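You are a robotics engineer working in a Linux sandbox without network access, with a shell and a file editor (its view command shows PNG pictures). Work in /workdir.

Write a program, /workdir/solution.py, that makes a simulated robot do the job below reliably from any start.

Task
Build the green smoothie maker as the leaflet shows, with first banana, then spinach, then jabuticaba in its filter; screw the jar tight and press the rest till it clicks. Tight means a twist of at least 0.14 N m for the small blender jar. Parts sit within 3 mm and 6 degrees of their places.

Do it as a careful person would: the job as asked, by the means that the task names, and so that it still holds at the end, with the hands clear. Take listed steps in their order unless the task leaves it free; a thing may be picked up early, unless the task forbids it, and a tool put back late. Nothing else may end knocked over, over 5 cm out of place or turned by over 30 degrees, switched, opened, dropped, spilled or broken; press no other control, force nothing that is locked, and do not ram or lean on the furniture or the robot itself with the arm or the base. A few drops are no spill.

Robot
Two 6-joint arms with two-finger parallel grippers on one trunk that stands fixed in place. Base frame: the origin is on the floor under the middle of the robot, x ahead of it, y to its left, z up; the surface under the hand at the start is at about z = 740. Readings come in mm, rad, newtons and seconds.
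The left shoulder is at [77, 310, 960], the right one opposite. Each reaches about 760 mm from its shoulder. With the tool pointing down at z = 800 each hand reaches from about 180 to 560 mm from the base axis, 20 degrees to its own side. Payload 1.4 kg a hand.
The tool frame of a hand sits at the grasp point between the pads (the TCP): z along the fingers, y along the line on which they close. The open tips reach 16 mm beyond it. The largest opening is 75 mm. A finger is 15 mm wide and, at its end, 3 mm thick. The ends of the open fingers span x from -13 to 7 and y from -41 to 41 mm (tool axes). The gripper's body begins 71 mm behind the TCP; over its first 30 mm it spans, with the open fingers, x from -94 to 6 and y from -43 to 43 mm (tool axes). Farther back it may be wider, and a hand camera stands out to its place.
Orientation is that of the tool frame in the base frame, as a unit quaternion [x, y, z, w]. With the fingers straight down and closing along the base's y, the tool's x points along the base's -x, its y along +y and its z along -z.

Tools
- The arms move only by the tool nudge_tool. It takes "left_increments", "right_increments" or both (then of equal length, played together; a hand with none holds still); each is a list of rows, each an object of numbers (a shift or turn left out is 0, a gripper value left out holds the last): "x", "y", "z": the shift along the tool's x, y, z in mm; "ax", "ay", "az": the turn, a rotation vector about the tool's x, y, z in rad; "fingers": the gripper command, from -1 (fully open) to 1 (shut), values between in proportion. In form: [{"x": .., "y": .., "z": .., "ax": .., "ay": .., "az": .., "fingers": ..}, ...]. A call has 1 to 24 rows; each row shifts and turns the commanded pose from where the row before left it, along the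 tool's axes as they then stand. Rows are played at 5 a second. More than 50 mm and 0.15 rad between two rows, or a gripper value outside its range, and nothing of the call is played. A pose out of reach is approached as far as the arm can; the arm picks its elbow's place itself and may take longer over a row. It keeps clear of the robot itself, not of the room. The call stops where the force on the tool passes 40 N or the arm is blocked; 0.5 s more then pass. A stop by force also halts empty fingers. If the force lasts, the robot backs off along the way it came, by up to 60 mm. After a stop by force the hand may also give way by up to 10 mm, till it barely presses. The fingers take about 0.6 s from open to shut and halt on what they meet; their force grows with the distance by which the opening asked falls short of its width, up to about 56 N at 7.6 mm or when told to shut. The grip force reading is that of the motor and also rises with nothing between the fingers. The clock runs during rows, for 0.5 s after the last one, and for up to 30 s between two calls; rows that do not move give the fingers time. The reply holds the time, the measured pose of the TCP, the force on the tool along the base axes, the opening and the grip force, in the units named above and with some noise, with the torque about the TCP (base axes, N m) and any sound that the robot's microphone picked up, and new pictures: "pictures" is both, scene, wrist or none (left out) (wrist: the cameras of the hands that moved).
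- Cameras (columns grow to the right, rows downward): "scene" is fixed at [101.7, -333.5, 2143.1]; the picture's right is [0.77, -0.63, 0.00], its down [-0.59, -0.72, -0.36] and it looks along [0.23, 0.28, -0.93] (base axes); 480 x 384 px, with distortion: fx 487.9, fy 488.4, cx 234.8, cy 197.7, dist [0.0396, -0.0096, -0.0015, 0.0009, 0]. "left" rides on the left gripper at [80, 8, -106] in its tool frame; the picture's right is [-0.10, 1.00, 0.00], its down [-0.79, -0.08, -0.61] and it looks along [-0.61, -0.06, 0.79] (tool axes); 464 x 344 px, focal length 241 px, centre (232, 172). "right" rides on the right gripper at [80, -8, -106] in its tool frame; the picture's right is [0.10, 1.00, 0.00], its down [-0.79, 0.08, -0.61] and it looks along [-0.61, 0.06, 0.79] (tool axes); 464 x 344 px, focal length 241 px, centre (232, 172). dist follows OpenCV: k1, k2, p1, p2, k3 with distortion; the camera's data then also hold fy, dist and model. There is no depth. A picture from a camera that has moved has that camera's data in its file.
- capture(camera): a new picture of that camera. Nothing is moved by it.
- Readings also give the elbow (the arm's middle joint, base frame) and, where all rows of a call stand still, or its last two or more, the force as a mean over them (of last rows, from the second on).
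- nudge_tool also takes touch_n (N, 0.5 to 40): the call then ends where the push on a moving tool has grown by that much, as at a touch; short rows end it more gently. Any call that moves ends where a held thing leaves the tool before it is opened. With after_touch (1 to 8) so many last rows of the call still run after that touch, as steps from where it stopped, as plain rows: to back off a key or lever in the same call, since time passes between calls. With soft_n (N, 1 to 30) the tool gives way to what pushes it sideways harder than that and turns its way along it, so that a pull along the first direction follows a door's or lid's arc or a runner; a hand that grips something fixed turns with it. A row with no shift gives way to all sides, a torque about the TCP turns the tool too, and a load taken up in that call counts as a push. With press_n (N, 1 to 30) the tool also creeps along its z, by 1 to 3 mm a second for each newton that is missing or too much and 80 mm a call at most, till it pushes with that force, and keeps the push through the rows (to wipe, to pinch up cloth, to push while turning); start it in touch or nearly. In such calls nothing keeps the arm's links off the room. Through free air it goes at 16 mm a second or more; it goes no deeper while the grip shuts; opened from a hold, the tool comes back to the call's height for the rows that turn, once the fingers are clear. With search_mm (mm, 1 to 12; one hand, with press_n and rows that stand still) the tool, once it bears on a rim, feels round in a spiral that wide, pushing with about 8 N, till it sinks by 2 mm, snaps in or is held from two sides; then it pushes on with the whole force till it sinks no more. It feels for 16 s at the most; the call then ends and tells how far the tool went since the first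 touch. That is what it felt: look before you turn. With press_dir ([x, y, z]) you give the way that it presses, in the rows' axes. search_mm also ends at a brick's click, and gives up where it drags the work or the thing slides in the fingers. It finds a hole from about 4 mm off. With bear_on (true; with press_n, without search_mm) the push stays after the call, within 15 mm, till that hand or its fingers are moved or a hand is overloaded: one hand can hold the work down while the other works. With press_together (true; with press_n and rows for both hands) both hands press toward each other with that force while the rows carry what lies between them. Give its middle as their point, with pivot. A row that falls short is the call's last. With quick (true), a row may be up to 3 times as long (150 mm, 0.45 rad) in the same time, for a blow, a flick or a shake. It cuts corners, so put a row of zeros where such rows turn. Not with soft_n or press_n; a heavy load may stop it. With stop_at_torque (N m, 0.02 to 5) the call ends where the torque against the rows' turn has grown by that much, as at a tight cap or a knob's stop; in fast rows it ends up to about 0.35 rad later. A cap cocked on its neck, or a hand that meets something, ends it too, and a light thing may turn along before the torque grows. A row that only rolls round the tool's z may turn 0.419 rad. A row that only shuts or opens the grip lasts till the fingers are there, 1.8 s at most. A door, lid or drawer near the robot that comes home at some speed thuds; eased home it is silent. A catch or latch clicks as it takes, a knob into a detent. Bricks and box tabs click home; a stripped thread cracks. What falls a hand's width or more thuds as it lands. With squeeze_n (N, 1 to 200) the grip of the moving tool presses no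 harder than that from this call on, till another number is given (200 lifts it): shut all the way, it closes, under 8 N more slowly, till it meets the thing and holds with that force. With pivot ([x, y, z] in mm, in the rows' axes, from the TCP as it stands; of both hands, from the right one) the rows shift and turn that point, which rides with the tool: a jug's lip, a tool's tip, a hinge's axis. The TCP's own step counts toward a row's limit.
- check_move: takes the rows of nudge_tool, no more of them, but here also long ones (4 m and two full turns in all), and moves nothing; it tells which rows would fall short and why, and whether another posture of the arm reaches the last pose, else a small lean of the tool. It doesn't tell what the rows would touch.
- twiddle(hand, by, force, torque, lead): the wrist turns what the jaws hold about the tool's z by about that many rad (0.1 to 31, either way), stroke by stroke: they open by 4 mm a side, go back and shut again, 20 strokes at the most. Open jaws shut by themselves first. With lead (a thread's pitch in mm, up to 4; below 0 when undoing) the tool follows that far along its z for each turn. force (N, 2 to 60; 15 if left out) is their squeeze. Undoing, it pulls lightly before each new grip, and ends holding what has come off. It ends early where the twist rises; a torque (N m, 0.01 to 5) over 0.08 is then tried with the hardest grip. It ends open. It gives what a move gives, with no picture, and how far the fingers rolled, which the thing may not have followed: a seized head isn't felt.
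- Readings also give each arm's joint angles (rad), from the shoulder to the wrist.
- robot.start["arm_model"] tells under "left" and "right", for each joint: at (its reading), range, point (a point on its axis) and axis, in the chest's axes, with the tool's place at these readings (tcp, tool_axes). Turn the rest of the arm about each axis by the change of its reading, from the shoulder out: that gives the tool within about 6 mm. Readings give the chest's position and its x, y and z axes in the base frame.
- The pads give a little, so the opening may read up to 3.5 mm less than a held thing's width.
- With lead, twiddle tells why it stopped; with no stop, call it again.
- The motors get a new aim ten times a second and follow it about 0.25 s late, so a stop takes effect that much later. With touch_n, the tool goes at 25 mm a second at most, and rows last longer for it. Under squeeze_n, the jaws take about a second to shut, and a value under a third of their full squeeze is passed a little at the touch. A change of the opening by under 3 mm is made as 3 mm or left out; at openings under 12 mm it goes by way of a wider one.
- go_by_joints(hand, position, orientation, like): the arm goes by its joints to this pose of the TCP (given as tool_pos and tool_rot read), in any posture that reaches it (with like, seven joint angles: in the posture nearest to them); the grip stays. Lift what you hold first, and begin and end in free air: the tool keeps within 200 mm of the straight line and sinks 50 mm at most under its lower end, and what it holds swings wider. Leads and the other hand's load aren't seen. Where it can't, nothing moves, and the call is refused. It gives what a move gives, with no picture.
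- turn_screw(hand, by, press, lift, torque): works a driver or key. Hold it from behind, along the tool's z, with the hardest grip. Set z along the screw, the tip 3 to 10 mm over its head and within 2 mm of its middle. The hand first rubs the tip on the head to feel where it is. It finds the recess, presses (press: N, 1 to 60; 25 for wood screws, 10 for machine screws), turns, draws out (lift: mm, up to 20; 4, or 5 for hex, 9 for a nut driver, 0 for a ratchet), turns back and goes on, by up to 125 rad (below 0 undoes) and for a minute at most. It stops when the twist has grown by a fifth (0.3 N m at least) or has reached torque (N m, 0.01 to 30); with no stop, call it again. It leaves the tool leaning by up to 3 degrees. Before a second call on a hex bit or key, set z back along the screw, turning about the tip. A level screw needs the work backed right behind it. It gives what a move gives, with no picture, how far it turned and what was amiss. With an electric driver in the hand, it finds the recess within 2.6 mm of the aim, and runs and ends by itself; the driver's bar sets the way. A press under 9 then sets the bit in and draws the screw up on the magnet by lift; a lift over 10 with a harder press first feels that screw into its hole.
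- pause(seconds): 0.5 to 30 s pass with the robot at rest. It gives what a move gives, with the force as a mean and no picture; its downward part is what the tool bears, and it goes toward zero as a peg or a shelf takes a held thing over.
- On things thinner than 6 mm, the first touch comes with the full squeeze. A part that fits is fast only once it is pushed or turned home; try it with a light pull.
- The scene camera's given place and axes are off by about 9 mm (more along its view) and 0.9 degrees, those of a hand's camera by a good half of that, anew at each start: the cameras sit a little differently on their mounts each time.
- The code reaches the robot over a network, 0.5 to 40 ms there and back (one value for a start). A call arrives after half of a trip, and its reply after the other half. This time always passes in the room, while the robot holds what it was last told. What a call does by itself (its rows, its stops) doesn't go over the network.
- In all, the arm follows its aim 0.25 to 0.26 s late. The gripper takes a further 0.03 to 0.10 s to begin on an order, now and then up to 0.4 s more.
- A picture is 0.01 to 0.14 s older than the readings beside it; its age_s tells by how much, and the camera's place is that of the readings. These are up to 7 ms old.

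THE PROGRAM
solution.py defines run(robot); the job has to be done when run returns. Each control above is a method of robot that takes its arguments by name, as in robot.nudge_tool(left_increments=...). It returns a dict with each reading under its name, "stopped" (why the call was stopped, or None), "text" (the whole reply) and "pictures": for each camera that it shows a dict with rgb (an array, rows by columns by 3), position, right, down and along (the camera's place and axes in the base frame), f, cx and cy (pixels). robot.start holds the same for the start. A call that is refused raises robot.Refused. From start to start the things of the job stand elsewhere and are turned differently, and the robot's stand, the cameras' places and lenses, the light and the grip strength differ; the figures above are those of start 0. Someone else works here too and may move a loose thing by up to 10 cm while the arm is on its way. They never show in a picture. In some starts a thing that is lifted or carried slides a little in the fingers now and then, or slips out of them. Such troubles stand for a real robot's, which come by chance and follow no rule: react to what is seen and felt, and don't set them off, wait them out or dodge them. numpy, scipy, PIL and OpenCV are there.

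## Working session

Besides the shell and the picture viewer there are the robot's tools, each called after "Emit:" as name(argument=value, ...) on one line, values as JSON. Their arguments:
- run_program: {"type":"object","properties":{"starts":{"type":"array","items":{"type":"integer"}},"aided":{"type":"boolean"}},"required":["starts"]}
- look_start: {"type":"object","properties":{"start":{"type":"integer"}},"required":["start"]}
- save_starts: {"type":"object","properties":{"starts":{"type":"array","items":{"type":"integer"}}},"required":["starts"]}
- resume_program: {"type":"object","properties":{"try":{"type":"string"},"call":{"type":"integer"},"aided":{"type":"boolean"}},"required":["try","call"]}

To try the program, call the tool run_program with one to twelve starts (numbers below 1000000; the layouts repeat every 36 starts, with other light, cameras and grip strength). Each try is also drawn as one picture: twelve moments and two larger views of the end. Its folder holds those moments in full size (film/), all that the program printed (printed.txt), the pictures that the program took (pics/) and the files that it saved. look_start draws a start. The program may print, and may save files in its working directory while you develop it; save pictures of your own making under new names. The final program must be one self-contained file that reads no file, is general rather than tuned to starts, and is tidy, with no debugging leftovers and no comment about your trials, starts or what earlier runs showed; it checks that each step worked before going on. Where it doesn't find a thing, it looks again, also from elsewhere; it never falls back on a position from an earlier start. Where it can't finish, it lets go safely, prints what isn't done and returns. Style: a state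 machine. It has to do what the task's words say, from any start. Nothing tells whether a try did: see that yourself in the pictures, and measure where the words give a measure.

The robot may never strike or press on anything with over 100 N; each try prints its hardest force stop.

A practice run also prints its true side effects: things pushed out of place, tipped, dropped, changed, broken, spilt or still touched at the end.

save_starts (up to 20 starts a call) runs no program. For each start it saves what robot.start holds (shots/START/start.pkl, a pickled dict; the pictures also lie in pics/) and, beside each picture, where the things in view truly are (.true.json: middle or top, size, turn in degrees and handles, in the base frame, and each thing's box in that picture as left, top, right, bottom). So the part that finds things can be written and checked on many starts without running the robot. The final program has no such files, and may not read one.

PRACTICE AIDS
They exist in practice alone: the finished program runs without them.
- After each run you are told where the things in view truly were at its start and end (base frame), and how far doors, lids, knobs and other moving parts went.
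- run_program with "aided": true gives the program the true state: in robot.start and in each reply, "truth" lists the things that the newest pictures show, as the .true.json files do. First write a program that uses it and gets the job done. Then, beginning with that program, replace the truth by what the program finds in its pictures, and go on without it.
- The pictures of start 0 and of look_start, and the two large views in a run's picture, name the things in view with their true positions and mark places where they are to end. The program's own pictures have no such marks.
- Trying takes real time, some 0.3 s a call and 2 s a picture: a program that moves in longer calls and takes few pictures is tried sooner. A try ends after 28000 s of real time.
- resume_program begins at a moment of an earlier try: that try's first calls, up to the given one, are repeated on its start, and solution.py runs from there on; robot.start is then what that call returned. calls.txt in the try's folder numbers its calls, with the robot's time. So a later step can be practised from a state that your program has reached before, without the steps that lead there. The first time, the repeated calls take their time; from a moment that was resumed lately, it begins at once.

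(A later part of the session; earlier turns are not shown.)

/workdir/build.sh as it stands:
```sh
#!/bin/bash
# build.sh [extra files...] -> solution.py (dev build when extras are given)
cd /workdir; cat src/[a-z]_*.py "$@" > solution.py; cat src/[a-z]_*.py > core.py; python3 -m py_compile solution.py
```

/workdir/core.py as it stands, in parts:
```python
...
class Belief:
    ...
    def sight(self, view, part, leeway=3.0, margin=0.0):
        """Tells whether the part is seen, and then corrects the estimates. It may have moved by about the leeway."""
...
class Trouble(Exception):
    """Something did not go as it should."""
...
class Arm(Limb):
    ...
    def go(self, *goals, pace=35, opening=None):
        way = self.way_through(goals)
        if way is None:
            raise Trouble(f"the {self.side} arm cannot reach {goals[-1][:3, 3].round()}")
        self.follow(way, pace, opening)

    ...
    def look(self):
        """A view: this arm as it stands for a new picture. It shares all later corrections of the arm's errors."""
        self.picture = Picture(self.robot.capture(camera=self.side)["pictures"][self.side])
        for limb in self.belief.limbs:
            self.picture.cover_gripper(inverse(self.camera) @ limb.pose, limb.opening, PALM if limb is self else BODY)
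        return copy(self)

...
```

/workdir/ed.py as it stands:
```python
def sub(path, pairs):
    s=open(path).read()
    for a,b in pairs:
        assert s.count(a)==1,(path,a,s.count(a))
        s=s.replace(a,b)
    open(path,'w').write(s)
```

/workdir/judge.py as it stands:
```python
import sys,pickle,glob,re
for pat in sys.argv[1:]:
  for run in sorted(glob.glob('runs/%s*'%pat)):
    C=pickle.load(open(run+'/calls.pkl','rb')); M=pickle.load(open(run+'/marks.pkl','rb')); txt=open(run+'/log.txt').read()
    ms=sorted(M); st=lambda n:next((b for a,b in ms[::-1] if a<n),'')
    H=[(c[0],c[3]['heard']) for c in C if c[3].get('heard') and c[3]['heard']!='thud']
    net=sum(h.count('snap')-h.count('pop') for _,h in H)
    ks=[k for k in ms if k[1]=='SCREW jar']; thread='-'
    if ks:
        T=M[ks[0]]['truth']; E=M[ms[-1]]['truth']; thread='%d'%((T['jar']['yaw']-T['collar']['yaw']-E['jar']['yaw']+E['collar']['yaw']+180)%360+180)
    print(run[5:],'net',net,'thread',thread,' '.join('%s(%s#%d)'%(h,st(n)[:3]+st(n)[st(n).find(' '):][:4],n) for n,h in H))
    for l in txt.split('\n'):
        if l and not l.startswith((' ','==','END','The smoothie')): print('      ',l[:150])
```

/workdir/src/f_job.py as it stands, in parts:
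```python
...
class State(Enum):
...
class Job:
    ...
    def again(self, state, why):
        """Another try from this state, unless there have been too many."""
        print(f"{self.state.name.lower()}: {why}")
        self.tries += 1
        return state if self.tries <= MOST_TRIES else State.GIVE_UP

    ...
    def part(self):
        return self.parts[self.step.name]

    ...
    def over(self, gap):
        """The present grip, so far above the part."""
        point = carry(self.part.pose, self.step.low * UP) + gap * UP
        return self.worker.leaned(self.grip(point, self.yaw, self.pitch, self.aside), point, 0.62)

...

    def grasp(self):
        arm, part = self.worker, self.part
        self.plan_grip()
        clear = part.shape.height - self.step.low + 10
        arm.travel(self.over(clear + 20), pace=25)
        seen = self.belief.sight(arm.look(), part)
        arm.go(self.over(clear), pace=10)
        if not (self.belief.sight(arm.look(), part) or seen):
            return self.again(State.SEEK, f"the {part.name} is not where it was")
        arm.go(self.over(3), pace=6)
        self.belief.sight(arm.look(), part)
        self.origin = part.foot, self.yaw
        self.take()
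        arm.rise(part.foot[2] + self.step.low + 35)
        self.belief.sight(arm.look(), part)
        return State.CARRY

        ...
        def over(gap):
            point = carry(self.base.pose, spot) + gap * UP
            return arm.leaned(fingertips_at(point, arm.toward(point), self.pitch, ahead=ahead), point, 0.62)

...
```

```bash
cd /workdir && cat src/a_geometry.py src/c_vision.py; awk 'length>125' core.py | wc -l; python3 -m pyflakes core.py 2>&1 | head
```

```text
"""Builds the smoothie maker of the leaflet, part by part, on its motor base.

All parts are round, so they are found and followed by fitting their known rims to the edges in
the hand cameras' pictures. The same fit tells how far each arm truly lies from its readings.
Lengths are in mm, in the base frame unless a name says otherwise.
"""
import re
from contextlib import suppress
from copy import copy
from dataclasses import dataclass
from enum import Enum, auto
from itertools import product

import cv2
import numpy as np
from scipy.linalg import block_diag
from scipy.spatial.transform import Rotation

UP = np.array([0.0, 0.0, 1.0])
SIDES = ("left", "right")
TABLE_Z = 740.0
BOARD_Z = 748.0
RIB_Z = 755.0
DECK_Z = 832.0


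# ---------------------------------------------------------------- geometry

def unit(v):
    return v / np.maximum(np.linalg.norm(v, axis=-1, keepdims=True), 1e-9)


def turn(rotvec):
    return cv2.Rodrigues(np.asarray(rotvec, float))[0]


def rotvec_of(rotation):
    return Rotation.from_matrix(rotation).as_rotvec()


def pose_of(rotation=np.eye(3), position=(0, 0, 0)):
    pose = np.eye(4)
    pose[:3, :3], pose[:3, 3] = rotation, position
    return pose


def inverse(pose):
    return pose_of(pose[:3, :3].T, -pose[:3, :3].T @ pose[:3, 3])


def carry(pose, points):
    return np.asarray(points, float) @ pose[:3, :3].T + pose[:3, 3]


def shifted(pose, shift):
    return pose_of(pose[:3, :3], pose[:3, 3] + shift)


def turned_about(point, rotvec):
    """The motion that turns everything by rotvec about the point."""
    rotation = turn(rotvec)
    return pose_of(rotation, point - rotation @ point)


def displaced(pose, change):
    """The pose shifted by the first three numbers and turned in place by the last three."""
    return pose_of(turn(change[3:]) @ pose[:3, :3], pose[:3, 3] + change[:3])


def change_between(start, end):
    return np.r_[end[:3, 3] - start[:3, 3], rotvec_of(end[:3, :3] @ start[:3, :3].T)]


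def twist_at(point, axes=np.eye(3)):
    """Maps a shift and a turn at the point, in these axes, to a twist about the origin."""
    return np.block([[axes, np.cross(point, axes.T).T], [np.zeros((3, 3)), axes]])


def heading(yaw):
    return np.array([np.cos(yaw), np.sin(yaw), 0.0])


def bearing(vector):
    return np.arctan2(vector[1], vector[0])


def wrapped(angle):
    return (angle + np.pi) % (2 * np.pi) - np.pi


def tilt_of(pose):
    """Degrees between a part's axis and the vertical."""
    return np.degrees(np.arccos(np.clip(pose[2, 2], -1, 1)))


def leaning(yaw, pitch):
    """Tool axes with the fingers swung from straight down by pitch (degrees) toward yaw (rad)."""
    return turn(yaw * UP) @ turn([0, -np.radians(pitch), 0]) @ np.diag([-1.0, 1.0, -1.0])


class Chain:
    """The kinematics of one arm."""
    JOINTS = [0, 1, 3, 4, 5, 6]
    LEVER = 200.0
    STRAIGHTEST = 0.55      # rad; an elbow that is bent less makes the arm swing

    def __init__(self, model, chest):
        self.home = np.array(model["at"])[self.JOINTS]
        self.limits = np.array(model["range"])[self.JOINTS]
        self.limits[2, 0] = self.STRAIGHTEST
        self.points = np.array(model["point"])[self.JOINTS] + chest
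        self.axes = unit(np.array(model["axis"])[self.JOINTS])
        axes = Rotation.from_matrix(np.array(model["tool_axes"]).T).as_matrix()
        self.tool = pose_of(axes, np.array(model["tcp"]) + chest)

    def forward(self, angles):
        """The tool's pose, and a point on each joint's axis and its direction."""
        pose, points, axes = np.eye(4), [], []
        for point, axis, change in zip(self.points, self.axes, angles - self.home):
            points.append(carry(pose, point))
            axes.append(pose[:3, :3] @ axis)
            pose = pose @ turned_about(point, axis * change)
        return pose @ self.tool, np.array(points), np.array(axes)

    def solve(self, goal, angles, offset):
        """The joint angles nearest to the goal, and by how much they miss it."""
        low, high = self.limits.T + offset
        for _ in range(60):
            pose, points, axes = self.forward(angles)
            miss = change_between(pose, goal) * np.repeat([1, self.LEVER], 3)
            if np.linalg.norm(miss) < 0.02:
                break
            slopes = np.hstack([np.cross(axes, pose[:3, 3] - points), self.LEVER * axes])
            step = np.linalg.solve(slopes @ slopes.T + 10 * np.eye(6), slopes @ miss)
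            slopes[np.where(step < 0, angles <= low, angles >= high)] = 0
            step = np.linalg.solve(slopes @ slopes.T + 10 * np.eye(6), slopes @ miss)
            if np.abs(step).max() < 1e-5:
                break
            angles = np.clip(angles + step * min(1, 0.3 / np.abs(step).max()), low, high)
        return angles, np.linalg.norm(miss)


# ---------------------------------------------------------------- pictures

# One finger's outline as its camera sees it: tool x, distance from the gripping face, tool z.
FINGER = np.array([(-47.1, 1.4, -38), (-31.7, 0.8, -18), (-14.5, -0.2, 2), (-2.8, -0.3, 14.5), (6.9, 0, 15.2),
                   (7.5, 2.3, 15), (7.9, 4.7, 0), (7.9, 6.9, -12), (8.3, 10.5, -22), (8.4, 18, -40)])
FINGER_ROOT = np.array([(8, 28, -66), (8, -2, -66), (-70, -2, -66)])
PALM = np.array([(8, -70, -57), (8, 70, -57), (8, 70, -100), (8, -70, -100)])
BODY = np.array(list(product((8, -80), (-45, 45), (-66, -170))))

# Weights on log(red / green), log(blue / green) and log(brightness): a clear border of the colour is a step of 1.
HUES = {"black": (0, 0, -2.5), "blue": (-2, 2, 0), "red": (2.5, 0, 0), "orange": (2, -2, 0), "yellow": (-5, -7, 0),
        "green": (-3, -2, -0.5), "purple": (2.5, 2.5, -0.5), "white": (-7, 7, 0), "glass": (-9, 9, 0), "bare": (2.5, 0, 0)}

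# The ranges of the same three values within each colour, the first two counted from the grey of the gripper.
TINTS = {"black": ((-0.35, 0.15), (-0.25, 0.25), (0, 4.45)), "blue": ((-0.8, -0.2), (0.25, 0.9), (0, 6)),
         "red": ((0.6, 1.3), (-0.35, 0.25), (0, 6)), "orange": ((0.3, 0.7), (-1.1, -0.4), (0, 6)),
         "yellow": ((-0.08, 0.22), (-0.6, -0.22), (4.2, 6)), "green": ((-0.5, -0.13), (-0.8, -0.3), (0, 4.6)),
         "purple": ((0.13, 0.45), (0, 0.35), (0, 4.5)), "white": ((-0.2, 0.12), (-0.17, 0.25), (4.3, 6)),
         "metal": ((-0.2, 0.12), (-0.17, 0.25), (4.2, 6)), "glass": ((-0.15, 0.1), (-0.22, 0.1), (4.5, 6))}


def sample(image, spots):
    spots = spots.astype(np.float32)
    return cv2.remap(image, spots[..., 0], spots[..., 1], cv2.INTER_LINEAR, borderMode=cv2.BORDER_REPLICATE)


def blurred(image, width):
    return cv2.GaussianBlur(image, (0, 0), width)


def gradient(image):
    return [cv2.Sobel(image, cv2.CV_32F, 1 - k, k) / 8 for k in (0, 1)]


def peak_offsets(steps, strength, score):
    """Per row, where the strength peaks at the best-scored step, between the steps."""
    rows, best = np.arange(len(score)), score[:, 1:-1].argmax(1) + 1
    before, at, after = (strength[rows, best + k] for k in (-1, 0, 1))
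    between = np.clip(0.5 * (before - after) / np.minimum(before - 2 * at + after, -1e-6), -0.5, 0.5)
    return steps[best] + between * (steps[1] - steps[0]), best


class Picture:
    """A hand camera's picture, prepared for finding edges. Points are given in the camera's frame."""

    def __init__(self, data):
        self.focal, self.centre = data["f"], np.array([data["cx"], data["cy"]])
        axes = Rotation.from_matrix(np.array([data["right"], data["down"], data["along"]]).T).as_matrix()
        self.given_pose = pose_of(axes, data["position"])
        self.rgb = blurred(data["rgb"].astype(np.float32), 0.6)
        self.rgb *= 120 / np.percentile(self.rgb[:200].mean(2), 70)
        logs = np.log(blurred(self.rgb, 0.7) + 8)
        self.logs = np.dstack([logs[..., 0] - logs[..., 1], logs[..., 2] - logs[..., 1], logs.max(2)])
        self.covered = np.zeros(self.rgb.shape[:2], bool)
        self.fields = {}

    def project(self, points):
        return points[..., :2] / np.maximum(points[..., 2:], 1) * self.focal + self.centre

    def normals(self, points, across):
        """The ways across the edges, in the picture."""
        rays = unit(points)
        return unit((across - rays * (across * rays).sum(1, keepdims=True))[:, :2])

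    def slopes(self, points, normals, about=0):
        """How each point's picture moves along its normal with a shift, and with a turn about a point."""
        push = np.c_[normals, -(normals * points[:, :2]).sum(1) / points[:, 2]] * self.focal / points[:, 2:]
        return np.c_[push, np.cross(points - about, push)]

    def shows(self, spots):
        """Which spots lie in the picture and beside the gripper."""
        height, width = self.covered.shape
        column, row = np.clip(spots[..., 0], 0, width - 1), np.clip(spots[..., 1], 0, height - 1)
        inside = (column > 2) & (column < width - 3) & (row > 2) & (row < height - 3)
        return inside & ~self.covered[row.astype(int), column.astype(int)]

    def cover_gripper(self, pose, opening, body):
        """Leaves out what a gripper at this pose before the camera hides."""
        mask = np.zeros(self.covered.shape, np.uint8)
        pieces = [body]
        for sign in (1, -1):
            for piece in (FINGER[1:8], np.vstack([FINGER[[0, 1, 7, 8, 9]], FINGER_ROOT])):
                pieces.append((piece + (0, opening / 2, 0)) * (1, sign, 1))
        for piece in pieces:
            corners = carry(pose, piece)
            if corners[:, 2].min() > 15:
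                cv2.fillConvexPoly(mask, cv2.convexHull(self.project(corners).round().astype(np.int32)), 1)
        self.covered |= cv2.dilate(mask, np.ones((7, 7), np.uint8)) > 0

    def hue(self, colour):
        return self.logs @ np.float32(HUES[colour])

    def tinted(self, points, colour):
        """The share of the points that have about this colour, among those that the picture shows."""
        spots = self.project(points)
        grey = np.median(self.logs[-22:, 180:290], (0, 1)) * (1, 1, 0)
        values, (low, high) = sample(self.logs, spots[None])[0] - grey, np.transpose(TINTS[colour])
        shown = self.shows(spots)
        return ((values > low - 0.04) & (values < high + 0.04)).all(1)[shown].sum() / max(shown.sum(), 1)

    def darkening(self, earlier, points):
        """By what share the blue light from these points has dropped since an earlier picture from the same place."""
        drop = np.log((earlier.rgb[..., 2] + 8) / (self.rgb[..., 2] + 8))
        return sample(drop, self.project(points)[None]).mean() - np.median(drop[:200])

    def field(self, colour):
        """Per pixel, the way out of the colour; without a colour, the way across any edge, at twice its angle."""
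        if colour not in self.fields:
            if colour:
                field = -3.2 * np.dstack(gradient(blurred(self.hue(colour), 0.7)))
            else:
                right, down = gradient(np.sqrt(self.rgb + 4))
                field = np.dstack([(right ** 2 - down ** 2).sum(2), 2 * (right * down).sum(2)]) / 0.15
            field = field / np.sqrt(0.25 + (field ** 2).sum(2, keepdims=True))
            self.fields[colour] = blurred(field * ~self.covered[..., None], 0.9)
        return self.fields[colour]

    def match(self, spots, normals, outward, colour):
        """How well edges with these normals lie at each set of spots, from 0 to about 1."""
        doubled = np.c_[normals[:, 0] ** 2 - normals[:, 1] ** 2, 2 * normals[:, 0] * normals[:, 1]]
        shown = self.shows(spots)
        total = 0.5 * ((sample(self.field(None), spots) * doubled).sum(2) * shown).sum(1)
        if outward.any():
            along = (sample(self.field(colour), spots[:, outward]) * normals[outward]).sum(2)
            total += (along * shown[:, outward]).sum(1)
        weights = 0.5 + outward
        return total / (0.7 * shown @ weights + 0.3 * weights.sum())

    def nearest_edges(self, spots, normals, outward, colour, reach):
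        """How far along its normal from each spot an edge lies, and how clear that edge is (0 to 1)."""
        steps = np.arange(-reach - 0.5, reach + 0.6, 0.5)
        beside = np.c_[-normals[:, 1], normals[:, 0]][:, None]

        def step_in(image, span):
            return sum(sign * sample(image, spots[:, None] + k * beside + normals[:, None] * (steps[:, None] - sign * span))
                       for k in (-1, 0, 1) for sign in (1, -1)) / 3

        strength = np.linalg.norm(step_in(self.rgb, 0.6), axis=-1) / 12
        level = sample(self.rgb, spots[:, None] + normals[:, None] * steps[:, None]).mean(2)
        clear = np.clip((strength * np.sqrt(120 / (level + 10)) - 0.25) / 0.6, 0, 1)
        score = np.tanh(strength / 1.5)
        if outward.any():
            fall = step_in(self.hue(colour), 2.5 if colour == "glass" else 1.5)[outward]
            if colour == "glass":
                strength[outward], clear[outward], score[outward] = fall, 1, 1
            least = 0.6 if colour == "white" else 0
            clear[outward] *= np.clip((fall - 0.15) / 0.35, least, 1)
            score[outward] *= np.maximum(np.tanh(fall), least)
        clear *= (strength >= np.roll(strength, 1, 1)) & (strength > np.roll(strength, -1, 1))
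        offsets, best = peak_offsets(steps, strength, score * (clear > 0) * np.exp(-0.5 * (steps / (0.7 * reach)) ** 2))
        return offsets, clear[np.arange(len(best)), best]


def fit_mount(pictures, mount, opening):
    """Where the camera truly sits on the tool, from the open fingers' outlines."""
    share = (np.arange(7)[:, None, None] + 0.5) / 7
    along = np.tile(np.diff(FINGER, axis=0), (7, 1))
    points = (FINGER[:-1] + share * np.diff(FINGER, axis=0)).reshape(-1, 3) + (0, opening / 2, 0)
    points = carry(inverse(mount), np.vstack([points, points * (1, -1, 1)]))
    along = np.vstack([along, -along * (1, -1, 1)]) @ mount[:3, :3]
    lens, light = pictures[0], np.mean([np.sqrt(p.rgb.mean(2) + 4) for p in pictures], 0)
    normals = lens.normals(points, np.cross(along, points))
    shifts = np.array(list(product(np.arange(-15, 15.1, 1.5), repeat=3)))
    spots = lens.project(points + shifts[:, None])
    steps = sample(light, spots + 2 * normals) - sample(light, spots - 2 * normals)
    error = np.r_[shifts[np.minimum(steps, 2.5).sum(1).argmax()], 0, 0, 0]
    prior = np.diag(1 / np.r_[[4.0] * 3, [0.008] * 3] ** 2)
    for reach in (4, 3, 3, 2, 2, 1.5):
        moved = carry(pose_of(turn(error[3:]), error[:3]), points)
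        normals, steps = lens.normals(moved, np.cross(along, moved)), np.arange(-reach - 0.5, reach + 0.6, 0.5)
        line = lens.project(moved)[:, None] + normals[:, None] * steps[:, None]
        strength = sample(light, line + 0.5 * normals[:, None]) - sample(light, line - 0.5 * normals[:, None])
        offsets, _ = peak_offsets(steps, strength, strength)
        weights = (strength.max(1) > 0.25) / (1 + (4 * offsets / reach) ** 2)
        slopes = lens.slopes(moved, normals)
        weighted = slopes.T * weights / 0.5
        error += np.linalg.solve(weighted @ slopes + prior, weighted @ offsets - prior @ error)
    return mount @ inverse(pose_of(turn(error[3:]), error[:3]))
12
python3.13: No module named pyflakes
```

```bash
cd /workdir && grep -m1 -A26 "== GRASP collar" runs/061_start726/log.txt | cut -c1-170; for d in runs/061* runs/056* runs/051*; do awk '/^== /{on=($2=="GRASP"); p=substr($3,1,4); n=0} on && /^ look/{n++; if($0 ~ " -"p || $0 !~ " "p) printf "%s:%s%d ", substr(FILENAME,15,3), p, n}' $d/log.txt; done
```

```text
== GRASP collar #126 t205 try0
  grip swing 0.00 pitch 34 aside -45 place swing 0.00
  collar est [569.5 379.7 747.7] tilt 0.3 | err [-2.5 -0.3 -0.3] true tilt 0 yaw -93
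 look46 #129 l: coll 0.58(2)
!! TRUTH moved collar [572. 380. 748.] -> [544. 388. 748.] tilt 0 yaw -94.0
 look47 #131 l: -coll 0.07
 look48 #133 l: -coll 0.07/0.16
  settle [6.3 -2.5 11.9] -> [2.5 0.1 1. ] 13
  #147 t238 l {'squeeze_n': 50} f [0.6 -1.6 4.2] w 0.0 gf 43.3 | 
grasp: the fingers closed to 0 mm on the collar
== RECOVER collar #147 t238 try1
!! TRUTH moved collar [537. 389. 748.] -> [537. 398. 748.] tilt 0 yaw -93.0
== LOCATE collar #156 t253 try1
 look49 #159 r: base 0.72
 look50 #162 l: -coll 0.00 lid 0.60
locate: the collar is not where it was
== SEEK collar #162 t260 try2
 look51 #165 l: lid 0.60(2)
  search collar 1 True err [-1.3 0.1 -0.2] 
== LOCATE collar #165 t263 try2
 look52 #166 r: base 0.73
 look53 #169 l: gask 0.55 coll 0.66 lid 0.63
== GRASP collar #169 t267 try2
  grip swing 0.25 pitch 34 aside -45 place swing 0.00
  collar est [535.6 400.1 747.6] tilt 0.1 | err [-1.4 0.1 -0.4] true tilt 0 yaw -94
 look54 #172 l: coll 0.50(2)
 look55 #174 l: coll 0.52
720:clut1 720:clut2 723:impe3 726:coll2 726:coll3 726:impe3 730:filt3 732:impe1 732:impe2 734:impe1 734:impe2 751:impe3 388:impe2 388:impe3 389:impe3 392:impe3 393:impe3 393:jar1 393:jar2 16/:impe3 17/:impe3 18/:cap1 18/:cap2 20/:impe3 
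```

```bash
cd /workdir && python3 - <<'E'
from ed import sub
sub('src/f_job.py',[("""        seen = self.belief.sight(arm.look(), part)
        arm.go(self.over(clear), pace=10)
        if not (self.belief.sight(arm.look(), part) or seen):
            return self.again(State.SEEK, f"the {part.name} is not where it was")
        arm.go(self.over(3), pace=6)
        self.belief.sight(arm.look(), part)
""","""        self.belief.sight(arm.look(), part)
        if not (self.seen_from(clear, pace=10) or self.seen_from(clear + 20, pace=10)):
            return self.again(State.SEEK, f"the {part.name} is not where it was")
        if not (self.seen_from(3, pace=6) or part.pale):
            raise Trouble(f"the {part.name} is not between the fingers")
"""),
("""    def grasp(self):
""","""    def seen_from(self, gap, pace):
        \"\"\"Whether the part is seen with the present grip so far above it.\"\"\"
        self.worker.go(self.over(gap), pace=pace)
        return self.belief.sight(self.worker.look(), self.part)

    def grasp(self):
""")])
E
./build.sh dev1.py && timeout 300 python3 mock.py 1 | tail -3; ./build.sh dev1.py
```

```text
1 [549.  55.] 24 24 26 28 26 54/0.10 50 54/0.25 24 24 44 52 | t801 calls 626 looks 231 arms 145 CARRY pad {}
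```

Emit:
run_program(starts=[1441,1442,1445,1451,1453,1455,1456,1457,1458,1459,1460,1461], aided=true)

```text
start 1441: the program ran to its end; ended at 1316 s after 826 calls; force stops 0; side effects: none; picture: runs/062_start1441/film.png
truly, at the start (base frame, mm): green motor base middle [545.0, 54.0, 793.0], turned -78.0 degrees; jar pad middle [462.0, 385.0, 758.0], turned -91.0 degrees; impeller plate middle [353.0, 362.0, 759.0], turned -91.0 degrees; gasket middle [459.0, 250.0, 757.0], turned -91.0 degrees; filter tube middle [456.0, -384.0, 817.0], turned -93.0 degrees; banana chunk middle [341.0, -208.0, 768.0], turned -93.0 degrees; frozen spinach ball middle [336.0, -293.0, 764.0], turned -93.0 degrees; frozen jabuticaba middle [331.0, -378.0, 763.0], turned -93.0 degrees; drive clutch middle [344.0, 227.0, 756.0], turned -91.0 degrees; jar collar middle [570.0, 384.0, 769.0], turned -91.0 degrees; small blender jar middle [543.0, -263.0, 823.0], turned -93.0 degrees; black jar lid middle [567.0, 249.0, 761.0], turned -91.0 degrees; filler cap middle [551.0, -390.0, 762.0], turned -93.0 degrees; beige fruit board middle [441.0, -298.0, 746.0], turned -93.0 degrees; grey draining board middle [460.0, 315.0, 747.0], turned -91.0 degrees
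truly, at the end (base frame, mm): green motor base middle [545.0, 54.0, 793.0], turned -78.0 degrees; impeller plate middle [548.0, 54.0, 865.0], turned -137.0 degrees; gasket middle [549.0, 54.0, 860.0], turned -119.0 degrees; filter tube middle [550.0, 55.0, 928.0], turned -45.0 degrees; banana chunk middle [550.0, 54.0, 896.0], turned -86.0 degrees; frozen spinach ball middle [549.0, 56.0, 931.0], turned -58.0 degrees; frozen jabuticaba middle [548.0, 55.0, 959.0], turned -42.0 degrees; jar collar middle [549.0, 54.0, 859.0], turned -133.0 degrees; small blender jar middle [553.0, 36.0, 938.0], turned -79.0 degrees; black jar lid middle [549.0, 54.0, 1018.0], turned -112.0 degrees; filler cap middle [549.0, 54.0, 1034.0], turned -46.0 degrees; beige fruit board middle [441.0, -298.0, 746.0], turned -93.0 degrees; grey draining board middle [460.0, 315.0, 747.0], turned -91.0 degrees

start 1442: the program ran to its end; ended at 1196 s after 767 calls; force stops 0; side effects: none; picture: runs/062_start1442/film.png
truly, at the start (base frame, mm): green motor base middle [543.0, 69.0, 793.0], turned -82.0 degrees; jar pad middle [430.0, 386.0, 758.0], turned -88.0 degrees; impeller plate middle [323.0, 358.0, 759.0], turned -88.0 degrees; gasket middle [435.0, 251.0, 757.0], turned -88.0 degrees; filter tube middle [481.0, -366.0, 817.0], turned -87.0 degrees; banana chunk middle [346.0, -204.0, 768.0], turned -87.0 degrees; frozen spinach ball middle [351.0, -288.0, 764.0], turned -87.0 degrees; frozen jabuticaba middle [356.0, -373.0, 763.0], turned -87.0 degrees; drive clutch middle [320.0, 222.0, 756.0], turned -88.0 degrees; jar collar middle [538.0, 389.0, 769.0], turned -88.0 degrees; small blender jar middle [553.0, -236.0, 823.0], turned -87.0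 degrees; black jar lid middle [543.0, 254.0, 761.0], turned -88.0 degrees; filler cap middle [576.0, -361.0, 762.0], turned -87.0 degrees; beige fruit board middle [456.0, -282.0, 746.0], turned -87.0 degrees; grey draining board middle [433.0, 316.0, 747.0], turned -88.0 degrees
truly, at the end (base frame, mm): green motor base middle [542.0, 71.0, 793.0], turned -84.0 degrees; gasket middle [546.0, 71.0, 860.0], turned -124.0 degrees; filter tube middle [548.0, 71.0, 928.0], turned -41.0 degrees; banana chunk middle [546.0, 72.0, 896.0], turned -64.0 degrees; frozen spinach ball middle [548.0, 72.0, 931.0], turned -54.0 degrees; frozen jabuticaba middle [545.0, 70.0, 959.0], turned -44.0 degrees; jar collar middle [546.0, 71.0, 859.0], turned -131.0 degrees; small blender jar middle [547.0, 52.0, 938.0], turned -85.0 degrees; black jar lid middle [546.0, 71.0, 1018.0], turned -108.0 degrees; filler cap middle [546.0, 71.0, 1034.0], turned -43.0 degrees; grey draining board middle [433.0, 316.0, 747.0], turned -88.0 degrees; beige fruit board middle [456.0, -282.0, 746.0], turned -87.0 degrees

start 1445: the program ran to its end; ended at 1180 s after 767 calls; force stops 0; side effects: none; picture: runs/062_start1445/film.png
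truly, at the start (base frame, mm): green motor base middle [517.0, -9.0, 793.0], turned -123.0 degrees; jar pad middle [435.0, 349.0, 758.0], turned -83.0 degrees; impeller plate middle [331.0, 311.0, 759.0], turned -83.0 degrees; gasket middle [451.0, 215.0, 757.0], turned -83.0 degrees; filter tube middle [454.0, -375.0, 817.0], turned -98.0 degrees; banana chunk middle [353.0, -190.0, 768.0], turned -98.0 degrees; frozen spinach ball middle [342.0, -274.0, 764.0], turned -98.0 degrees; frozen jabuticaba middle [330.0, -358.0, 763.0], turned -98.0 degrees; drive clutch middle [340.0, 176.0, 756.0], turned -83.0 degrees; jar collar middle [542.0, 363.0, 769.0], turned -83.0 degrees; small blender jar middle [550.0, -261.0, 823.0], turned -98.0 degrees; black jar lid middle [559.0, 229.0, 761.0], turned -83.0 degrees; filler cap middle [548.0, -388.0, 762.0], turned -98.0 degrees; grey draining board middle [443.0, 280.0, 747.0], turned -83.0 degrees; beige fruit board middle [446.0, -288.0, 746.0], turned -98.0 degrees
truly, at the end (base frame, mm): green motor base middle [517.0, -9.0, 793.0], turned -124.0 degrees; gasket middle [520.0, -13.0, 860.0], turned -124.0 degrees; filter tube middle [520.0, -13.0, 928.0], turned -55.0 degrees; banana chunk middle [520.0, -13.0, 896.0], turned -84.0 degrees; frozen spinach ball middle [520.0, -15.0, 931.0], turned -71.0 degrees; frozen jabuticaba middle [521.0, -11.0, 959.0], turned -51.0 degrees; jar collar middle [520.0, -12.0, 859.0], turned -129.0 degrees; small blender jar middle [510.0, -28.0, 938.0], turned -121.0 degrees; black jar lid middle [520.0, -12.0, 1018.0], turned -109.0 degrees; filler cap middle [520.0, -12.0, 1034.0], turned -56.0 degrees; grey draining board middle [444.0, 280.0, 747.0], turned -83.0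 degrees; beige fruit board middle [446.0, -288.0, 746.0], turned -98.0 degrees

start 1451: the program ran to its end; ended at 1299 s after 828 calls; force stops 0; side effects: none; picture: runs/062_start1451/film.png
truly, at the start (base frame, mm): green motor base middle [534.0, -21.0, 793.0], turned -112.0 degrees; jar pad middle [467.0, 329.0, 758.0], turned -89.0 degrees; impeller plate middle [360.0, 302.0, 759.0], turned -89.0 degrees; gasket middle [470.0, 194.0, 757.0], turned -89.0 degrees; filter tube middle [456.0, -382.0, 817.0], turned -99.0 degrees; banana chunk middle [358.0, -195.0, 768.0], turned -99.0 degrees; frozen spinach ball middle [345.0, -279.0, 764.0], turned -99.0 degrees; frozen jabuticaba middle [332.0, -363.0, 763.0], turned -99.0 degrees; drive clutch middle [356.0, 166.0, 756.0], turned -89.0 degrees; jar collar middle [575.0, 332.0, 769.0], turned -89.0 degrees; small blender jar middle [554.0, -270.0, 823.0], turned -99.0 degrees; black jar lid middle [578.0, 197.0, 761.0], turned -89.0 degrees; filler cap middle [550.0, -396.0, 762.0], turned -99.0 degrees; grey draining board middle [469.0, 259.0, 747.0], turned -89.0 degrees; beige fruit board middle [449.0, -295.0, 746.0], turned -99.0 degrees
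truly, at the end (base frame, mm): green motor base middle [534.0, -21.0, 793.0], turned -113.0 degrees; gasket middle [537.0, -22.0, 860.0], turned -117.0 degrees; filter tube middle [538.0, -23.0, 928.0], turned -57.0 degrees; banana chunk middle [538.0, -22.0, 896.0], turned -87.0 degrees; frozen spinach ball middle [540.0, -24.0, 931.0], turned -71.0 degrees; frozen jabuticaba middle [538.0, -21.0, 959.0], turned -55.0 degrees; jar collar middle [538.0, -23.0, 859.0], turned -128.0 degrees; small blender jar middle [530.0, -40.0, 938.0], turned -114.0 degrees; black jar lid middle [538.0, -23.0, 1018.0], turned -112.0 degrees; filler cap middle [538.0, -23.0, 1034.0], turned -57.0 degrees; beige fruit board middle [449.0, -295.0, 746.0], turned -99.0 degrees; grey draining board middle [469.0, 260.0, 747.0], turned -89.0 degrees

start 1453: the program ran to its end; ended at 1370 s after 890 calls; force stops 0; side effects: none; picture: runs/062_start1453/film.png
truly, at the start (base frame, mm): green motor base middle [536.0, -23.0, 793.0], turned -84.0 degrees; jar pad middle [458.0, 383.0, 758.0], turned -85.0 degrees; impeller plate middle [352.0, 349.0, 759.0], turned -85.0 degrees; gasket middle [468.0, 248.0, 757.0], turned -85.0 degrees; filter tube middle [462.0, -394.0, 817.0], turned -94.0 degrees; banana chunk middle [348.0, -216.0, 768.0], turned -94.0 degrees; frozen spinach ball middle [343.0, -301.0, 764.0], turned -94.0 degrees; frozen jabuticaba middle [337.0, -386.0, 763.0], turned -94.0 degrees; drive clutch middle [356.0, 214.0, 756.0], turned -85.0 degrees; jar collar middle [565.0, 392.0, 769.0], turned -85.0 degrees; small blender jar middle [550.0, -273.0, 823.0], turned -94.0 degrees; black jar lid middle [576.0, 257.0, 761.0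], turned -85.0 degrees; filler cap middle [557.0, -400.0, 762.0], turned -94.0 degrees; grey draining board middle [463.0, 313.0, 747.0], turned -85.0 degrees; beige fruit board middle [448.0, -308.0, 746.0], turned -94.0 degrees
truly, at the end (base frame, mm): green motor base middle [536.0, -23.0, 793.0], turned -84.0 degrees; gasket middle [539.0, -22.0, 860.0], turned -124.0 degrees; filter tube middle [540.0, -23.0, 928.0], turned -50.0 degrees; banana chunk middle [540.0, -22.0, 896.0], turned -78.0 degrees; frozen spinach ball middle [541.0, -24.0, 931.0], turned -63.0 degrees; frozen jabuticaba middle [542.0, -22.0, 959.0], turned -46.0 degrees; jar collar middle [540.0, -22.0, 859.0], turned -138.0 degrees; small blender jar middle [541.0, -42.0, 938.0], turned -87.0 degrees; black jar lid middle [540.0, -22.0, 1018.0], turned -113.0 degrees; filler cap middle [540.0, -22.0, 1034.0], turned -52.0 degrees; beige fruit board middle [448.0, -308.0, 746.0], turned -94.0 degrees; grey draining board middle [463.0, 313.0, 747.0], turned -85.0 degrees

start 1455: the program ran to its end; ended at 1234 s after 782 calls; force stops 0; side effects: none; picture: runs/062_start1455/film.png
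truly, at the start (base frame, mm): green motor base middle [529.0, 40.0, 793.0], turned -78.0 degrees; jar pad middle [467.0, 395.0, 758.0], turned -90.0 degrees; impeller plate middle [359.0, 370.0, 759.0], turned -90.0 degrees; gasket middle [467.0, 260.0, 757.0], turned -90.0 degrees; filter tube middle [467.0, -397.0, 817.0], turned -87.0 degrees; banana chunk middle [333.0, -233.0, 768.0], turned -87.0 degrees; frozen spinach ball middle [338.0, -318.0, 764.0], turned -87.0 degrees; frozen jabuticaba middle [342.0, -403.0, 763.0], turned -87.0 degrees; drive clutch middle [352.0, 235.0, 756.0], turned -90.0 degrees; jar collar middle [575.0, 396.0, 769.0], turned -90.0 degrees; small blender jar middle [540.0, -267.0, 823.0], turned -87.0 degrees; black jar lid middle [575.0, 261.0, 761.0], turned -90.0 degrees; filler cap middle [562.0, -392.0, 762.0], turned -87.0 degrees; grey draining board middle [467.0, 325.0, 747.0], turned -90.0 degrees; beige fruit board middle [443.0, -313.0, 746.0], turned -87.0 degrees
truly, at the end (base frame, mm): green motor base middle [530.0, 40.0, 793.0], turned -78.0 degrees; gasket middle [534.0, 42.0, 860.0], turned -121.0 degrees; filter tube middle [533.0, 42.0, 928.0], turned -39.0 degrees; banana chunk middle [533.0, 43.0, 896.0], turned -78.0 degrees; frozen spinach ball middle [533.0, 43.0, 931.0], turned -47.0 degrees; frozen jabuticaba middle [531.0, 42.0, 959.0], turned -33.0 degrees; jar collar middle [534.0, 41.0, 859.0], turned -151.0 degrees; small blender jar middle [537.0, 22.0, 938.0], turned -82.0 degrees; black jar lid middle [534.0, 41.0, 1018.0], turned -114.0 degrees; filler cap middle [534.0, 41.0, 1034.0], turned -42.0 degrees; beige fruit board middle [443.0, -313.0, 746.0], turned -87.0 degrees;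 grey draining board middle [467.0, 325.0, 747.0], turned -90.0 degrees

start 1456: the program ran to its end; ended at 1308 s after 851 calls; force stops 0; side effects: none; picture: runs/062_start1456/film.png
truly, at the start (base frame, mm): green motor base middle [536.0, -18.0, 793.0], turned -120.0 degrees; jar pad middle [449.0, 341.0, 758.0], turned -89.0 degrees; impeller plate middle [341.0, 314.0, 759.0], turned -89.0 degrees; gasket middle [451.0, 206.0, 757.0], turned -89.0 degrees; filter tube middle [459.0, -394.0, 817.0], turned -91.0 degrees; banana chunk middle [336.0, -222.0, 768.0], turned -91.0 degrees; frozen spinach ball middle [335.0, -307.0, 764.0], turned -91.0 degrees; frozen jabuticaba middle [334.0, -392.0, 763.0], turned -91.0 degrees; drive clutch middle [336.0, 179.0, 756.0], turned -89.0 degrees; jar collar middle [557.0, 342.0, 769.0], turned -89.0 degrees; small blender jar middle [541.0, -269.0, 823.0], turned -91.0 degrees; black jar lid middle [559.0, 207.0, 761.0], turned -89.0 degrees; filler cap middle [554.0, -395.0, 762.0], turned -91.0 degrees; grey draining board middle [450.0, 271.0, 747.0], turned -89.0 degrees; beige fruit board middle [440.0, -308.0, 746.0], turned -91.0 degrees
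truly, at the end (base frame, mm): green motor base middle [536.0, -18.0, 793.0], turned -120.0 degrees; gasket middle [539.0, -19.0, 860.0], turned -119.0 degrees; filter tube middle [539.0, -20.0, 928.0], turned -47.0 degrees; banana chunk middle [539.0, -18.0, 896.0], turned -77.0 degrees; frozen spinach ball middle [539.0, -22.0, 931.0], turned -58.0 degrees; frozen jabuticaba middle [538.0, -18.0, 959.0], turned -38.0 degrees; jar collar middle [539.0, -20.0, 859.0], turned -134.0 degrees; small blender jar middle [530.0, -37.0, 938.0], turned -118.0 degrees; black jar lid middle [539.0, -20.0, 1018.0], turned -113.0 degrees; filler cap middle [539.0, -20.0, 1034.0], turned -49.0 degrees; beige fruit board middle [440.0, -308.0, 746.0], turned -91.0 degrees; grey draining board middle [450.0, 271.0, 747.0], turned -89.0 degrees

start 1457: the program ran to its end; ended at 1384 s after 904 calls; force stops 0; side effects: none; picture: runs/062_start1457/film.png
truly, at the start (base frame, mm): green motor base middle [541.0, 51.0, 793.0], turned -90.0 degrees; jar pad middle [429.0, 362.0, 758.0], turned -90.0 degrees; impeller plate middle [321.0, 336.0, 759.0], turned -90.0 degrees; gasket middle [430.0, 227.0, 757.0], turned -90.0 degrees; filter tube middle [470.0, -383.0, 817.0], turned -92.0 degrees; banana chunk middle [352.0, -208.0, 768.0], turned -92.0 degrees; frozen spinach ball middle [348.0, -293.0, 764.0], turned -92.0 degrees; frozen jabuticaba middle [345.0, -378.0, 763.0], turned -92.0 degrees; drive clutch middle [315.0, 201.0, 756.0], turned -90.0 degrees; jar collar middle [537.0, 363.0, 769.0], turned -90.0 degrees; small blender jar middle [555.0, -261.0, 823.0], turned -92.0 degrees; black jar lid middle [538.0, 228.0, 761.0],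 turned -90.0 degrees; filler cap middle [565.0, -387.0, 762.0], turned -92.0 degrees; grey draining board middle [429.0, 292.0, 747.0], turned -90.0 degrees; beige fruit board middle [453.0, -297.0, 746.0], turned -92.0 degrees
truly, at the end (base frame, mm): green motor base middle [541.0, 51.0, 793.0], turned -91.0 degrees; impeller plate middle [546.0, 51.0, 865.0], turned -138.0 degrees; gasket middle [546.0, 50.0, 860.0], turned -120.0 degrees; filter tube middle [546.0, 49.0, 928.0], turned -44.0 degrees; banana chunk middle [547.0, 47.0, 896.0], turned -69.0 degrees; frozen spinach ball middle [546.0, 50.0, 931.0], turned -57.0 degrees; frozen jabuticaba middle [547.0, 46.0, 959.0], turned -33.0 degrees; jar collar middle [545.0, 51.0, 859.0], turned -129.0 degrees; small blender jar middle [546.0, 32.0, 938.0], turned -86.0 degrees; black jar lid middle [545.0, 51.0, 1018.0], turned -107.0 degrees; filler cap middle [545.0, 51.0, 1034.0], turned -46.0 degrees; grey draining board middle [429.0, 292.0, 747.0], turned -90.0 degrees; beige fruit board middle [453.0, -297.0, 746.0], turned -92.0 degrees

start 1458: the program ran to its end; ended at 1182 s after 763 calls; force stops 0; side effects: none; picture: runs/062_start1458/film.png
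truly, at the start (base frame, mm): green motor base middle [548.0, 59.0, 793.0], turned -97.0 degrees; jar pad middle [467.0, 396.0, 758.0], turned -89.0 degrees; impeller plate middle [360.0, 368.0, 759.0], turned -89.0 degrees; gasket middle [471.0, 261.0, 757.0], turned -89.0 degrees; filter tube middle [473.0, -367.0, 817.0], turned -89.0 degrees; banana chunk middle [344.0, -200.0, 768.0], turned -89.0 degrees; frozen spinach ball middle [346.0, -285.0, 764.0], turned -89.0 degrees; frozen jabuticaba middle [348.0, -370.0, 763.0], turned -89.0 degrees; drive clutch middle [356.0, 233.0, 756.0], turned -89.0 degrees; jar collar middle [575.0, 399.0, 769.0], turned -89.0 degrees; small blender jar middle [550.0, -239.0, 823.0], turned -89.0 degrees; black jar lid middle [579.0, 264.0, 761.0], turned -89.0 degrees; filler cap middle [568.0, -365.0, 762.0], turned -89.0 degrees; grey draining board middle [469.0, 326.0, 747.0], turned -89.0 degrees; beige fruit board middle [451.0, -283.0, 746.0], turned -89.0 degrees
truly, at the end (base frame, mm): green motor base middle [547.0, 59.0, 793.0], turned -97.0 degrees; impeller plate middle [551.0, 60.0, 865.0], turned -140.0 degrees; gasket middle [551.0, 60.0, 860.0], turned -121.0 degrees; filter tube middle [553.0, 60.0, 928.0], turned -43.0 degrees; banana chunk middle [553.0, 60.0, 896.0], turned -84.0 degrees; frozen spinach ball middle [554.0, 60.0, 931.0], turned -55.0 degrees; frozen jabuticaba middle [550.0, 60.0, 959.0], turned -53.0 degrees; jar collar middle [551.0, 59.0, 859.0], turned -136.0 degrees; small blender jar middle [547.0, 40.0, 938.0], turned -105.0 degrees; black jar lid middle [551.0, 59.0, 1018.0], turned -110.0 degrees; filler cap middle [551.0, 59.0, 1034.0], turned -45.0 degrees; beige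 fruit board middle [451.0, -283.0, 746.0], turned -89.0 degrees; grey draining board middle [469.0, 326.0, 747.0], turned -89.0 degrees

start 1459: the program ran to its end; ended at 1301 s after 854 calls; force stops 0; side effects: none; picture: runs/062_start1459/film.png
truly, at the start (base frame, mm): green motor base middle [520.0, 42.0, 793.0], turned -104.0 degrees; jar pad middle [441.0, 387.0, 758.0], turned -86.0 degrees; impeller plate middle [335.0, 354.0, 759.0], turned -86.0 degrees; gasket middle [451.0, 252.0, 757.0], turned -86.0 degrees; filter tube middle [470.0, -375.0, 817.0], turned -90.0 degrees; banana chunk middle [346.0, -204.0, 768.0], turned -90.0 degrees; frozen spinach ball middle [345.0, -289.0, 764.0], turned -90.0 degrees; frozen jabuticaba middle [345.0, -374.0, 763.0], turned -90.0 degrees; drive clutch middle [338.0, 218.0, 756.0], turned -86.0 degrees; jar collar middle [549.0, 395.0, 769.0], turned -86.0 degrees; small blender jar middle [550.0, -249.0, 823.0], turned -90.0 degrees; black jar lid middle [559.0, 260.0, 761.0], turned -86.0 degrees; filler cap middle [565.0, -375.0, 762.0], turned -90.0 degrees; grey draining board middle [446.0, 317.0, 747.0], turned -86.0 degrees; beige fruit board middle [450.0, -290.0, 746.0], turned -90.0 degrees
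truly, at the end (base frame, mm): green motor base middle [520.0, 42.0, 793.0], turned -104.0 degrees; gasket middle [523.0, 41.0, 860.0], turned -122.0 degrees; filter tube middle [524.0, 41.0, 928.0], turned -44.0 degrees; banana chunk middle [523.0, 41.0, 896.0], turned -73.0 degrees; frozen spinach ball middle [524.0, 39.0, 931.0], turned -56.0 degrees; frozen jabuticaba middle [523.0, 43.0, 959.0], turned -39.0 degrees; jar collar middle [524.0, 41.0, 859.0], turned -135.0 degrees; small blender jar middle [518.0, 22.0, 938.0], turned -107.0 degrees; black jar lid middle [524.0, 41.0, 1018.0], turned -108.0 degrees; filler cap middle [524.0, 41.0, 1034.0], turned -45.0 degrees; grey draining board middle [446.0, 317.0, 747.0], turned -86.0 degrees; beige fruit board middle [450.0, -290.0, 746.0], turned -90.0 degrees

start 1460: the program ran to its end; ended at 1391 s after 893 calls; force stops 0; side effects: none; picture: runs/062_start1460/film.png
truly, at the start (base frame, mm): green motor base middle [576.0, 33.0, 793.0], turned -90.0 degrees; jar pad middle [438.0, 354.0, 758.0], turned -85.0 degrees; impeller plate middle [332.0, 320.0, 759.0], turned -85.0 degrees; gasket middle [448.0, 219.0, 757.0], turned -85.0 degrees; filter tube middle [483.0, -398.0, 817.0], turned -87.0 degrees; banana chunk middle [349.0, -234.0, 768.0], turned -87.0 degrees; frozen spinach ball middle [354.0, -319.0, 764.0], turned -87.0 degrees; frozen jabuticaba middle [358.0, -404.0, 763.0], turned -87.0 degrees; drive clutch middle [336.0, 185.0, 756.0], turned -85.0 degrees; jar collar middle [545.0, 363.0, 769.0], turned -85.0 degrees; small blender jar middle [557.0, -268.0, 823.0], turned -87.0 degrees; black jar lid middle [556.0, 228.0, 761.0], turned -85.0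 degrees; filler cap middle [578.0, -392.0, 762.0], turned -87.0 degrees; grey draining board middle [443.0, 284.0, 747.0], turned -85.0 degrees; beige fruit board middle [459.0, -314.0, 746.0], turned -87.0 degrees
truly, at the end (base frame, mm): green motor base middle [576.0, 34.0, 793.0], turned -91.0 degrees; gasket middle [579.0, 34.0, 860.0], turned -106.0 degrees; filter tube middle [580.0, 33.0, 928.0], turned -42.0 degrees; banana chunk middle [581.0, 33.0, 896.0], turned -96.0 degrees; frozen spinach ball middle [579.0, 34.0, 931.0], turned -51.0 degrees; frozen jabuticaba middle [580.0, 31.0, 959.0], turned -40.0 degrees; jar collar middle [580.0, 34.0, 859.0], turned -124.0 degrees; small blender jar middle [579.0, 15.0, 938.0], turned -93.0 degrees; black jar lid middle [580.0, 34.0, 1018.0], turned -105.0 degrees; filler cap middle [580.0, 34.0, 1034.0], turned -44.0 degrees; grey draining board middle [443.0, 285.0, 747.0], turned -85.0 degrees; beige fruit board middle [459.0, -314.0, 746.0], turned -87.0 degrees

start 1461: the program ran to its end; ended at 1208 s after 764 calls; force stops 0; side effects: none; picture: runs/062_start1461/film.png
truly, at the start (base frame, mm): green motor base middle [524.0, 19.0, 793.0], turned -128.0 degrees; jar pad middle [460.0, 361.0, 758.0], turned -86.0 degrees; impeller plate middle [354.0, 329.0, 759.0], turned -86.0 degrees; gasket middle [469.0, 226.0, 757.0], turned -86.0 degrees; filter tube middle [452.0, -371.0, 817.0], turned -95.0 degrees; banana chunk middle [342.0, -191.0, 768.0], turned -95.0 degrees; frozen spinach ball middle [335.0, -275.0, 764.0], turned -95.0 degrees; frozen jabuticaba middle [328.0, -360.0, 763.0], turned -95.0 degrees; drive clutch middle [355.0, 194.0, 756.0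], turned -86.0 degrees; jar collar middle [568.0, 368.0, 769.0], turned -86.0 degrees; small blender jar middle [543.0, -253.0, 823.0], turned -95.0 degrees; black jar lid middle [576.0, 233.0, 761.0], turned -86.0 degrees; filler cap middle [547.0, -379.0, 762.0], turned -95.0 degrees; beige fruit board middle [440.0, -285.0, 746.0], turned -95.0 degrees; grey draining board middle [464.0, 291.0, 747.0], turned -86.0 degrees
truly, at the end (base frame, mm): green motor base middle [524.0, 19.0, 793.0], turned -128.0 degrees; impeller plate middle [526.0, 18.0, 865.0], turned -135.0 degrees; gasket middle [526.0, 17.0, 860.0], turned -119.0 degrees; filter tube middle [527.0, 16.0, 928.0], turned -51.0 degrees; banana chunk middle [527.0, 17.0, 896.0], turned -83.0 degrees; frozen spinach ball middle [525.0, 16.0, 931.0], turned -65.0 degrees; frozen jabuticaba middle [529.0, 18.0, 959.0], turned -45.0 degrees; jar collar middle [527.0, 17.0, 859.0], turned -133.0 degrees; small blender jar middle [514.0, 3.0, 938.0], turned -133.0 degrees; black jar lid middle [527.0, 17.0, 1018.0], turned -110.0 degrees; filler cap middle [527.0, 17.0, 1034.0], turned -51.0 degrees; beige fruit board middle [440.0, -285.0, 746.0], turned -95.0 degrees; grey draining board middle [465.0, 291.0, 747.0], turned -86.0 degrees
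```

```bash
cd /workdir; mkdir -p old/v62 && cp src/*.py old/v62/; python3 judge.py 062 | cut -c1-220 | grep -v "TRUTH moved gasket"
```

```text
062_start1441 net 4 thread 360 snap(INS clu#82) snap(TAM col#174) pop(INS jar#337) snap(TIG jar#442) snap(INS lid#735) snap(INS cap#816)
062_start1442 net 4 thread 360 snap(INS clu#97) snap(TAM col#197) pop(INS jar#364) snap(TIG jar#466) snap(INS lid#716) snap(INS cap#758)
062_start1445 net 4 thread 359 snap(INS clu#67) snap(TAM col#191) pop(SCR jar#347) snap(TIG jar#431) snap, pop(INS lid#695) snap(REF lid#712) snap(INS cap#757)
062_start1451 net 4 thread 362 snap(INS clu#63) snap(TAM col#247) pop(SCR jar#407) snap(TIG jar#495) snap(INS lid#776) snap(INS cap#818)
062_start1453 net 4 thread 360 snap(INS clu#107) snap(TAM col#229) pop(REL jar#441) snap(TIG jar#539) snap(INS lid#831) snap(INS cap#880)
       !! TRUTH moved jar [551.3 -254.  748. ] -> [493. -237.1 748. ] tilt 0 yaw -96.0
       grasp: the jar is not where it was
062_start1455 net 4 thread 360 snap(INS clu#90) snap(TAM col#232) pop(SCR jar#393) snap(TIG jar#476) snap(INS lid#712) snap, pop(INS cap#755) snap(REF cap#772)
       !! TRUTH moved collar [575. 396. 748.] -> [552. 415. 748.] tilt 0 yaw -90.0
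       grasp: the collar is not where it was
062_start1456 net 4 thread 362 snap(INS clu#63) snap(TAM col#178) pop(SCR jar#416) snap(TIG jar#505) snap(INS lid#773) snap(INS cap#841)
062_start1457 net 4 thread 360 snap(INS clu#99) snap(TAM col#244) pop(INS jar#417) snap(TIG jar#523) snap(INS lid#838) snap(INS cap#894)
       grasp: the right arm fell short: stopped in row 6 (right hand): the held thing left the tool; the commanded pose is now the measured one
062_start1458 net 4 thread 362 snap(INS clu#68) snap(TAM col#198) pop(SCR jar#369) snap(TIG jar#451) snap(INS lid#699) snap(INS cap#753)
       !! TRUTH moved jar [549.7 -220.  748. ] -> [546. -223. 750.] tilt 2 yaw -93.0
062_start1459 net 4 thread 363 snap(INS clu#68) snap(TAM col#178) pop(SCR jar#381) snap(TIG jar#466) snap(INS lid#792) snap(INS cap#844)
062_start1460 net 4 thread 359 snap(INS clu#74) snap(TAM col#174) pop(SCR jar#434) snap(TIG jar#523) pop(REL fil#612) snap(REF fil#629) snap(INS lid#830) snap(INS cap#883)
       !! TRUTH moved jar [556. -249. 748.] -> [558. -306. 748.] tilt 0 yaw -87.0
       grasp: the jar is not where it was
062_start1461 net 4 thread 360 snap(INS clu#86) snap(TAM col#180) pop(INS jar#316) snap(TIG jar#416) snap(INS lid#709) snap(INS cap#754)
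```

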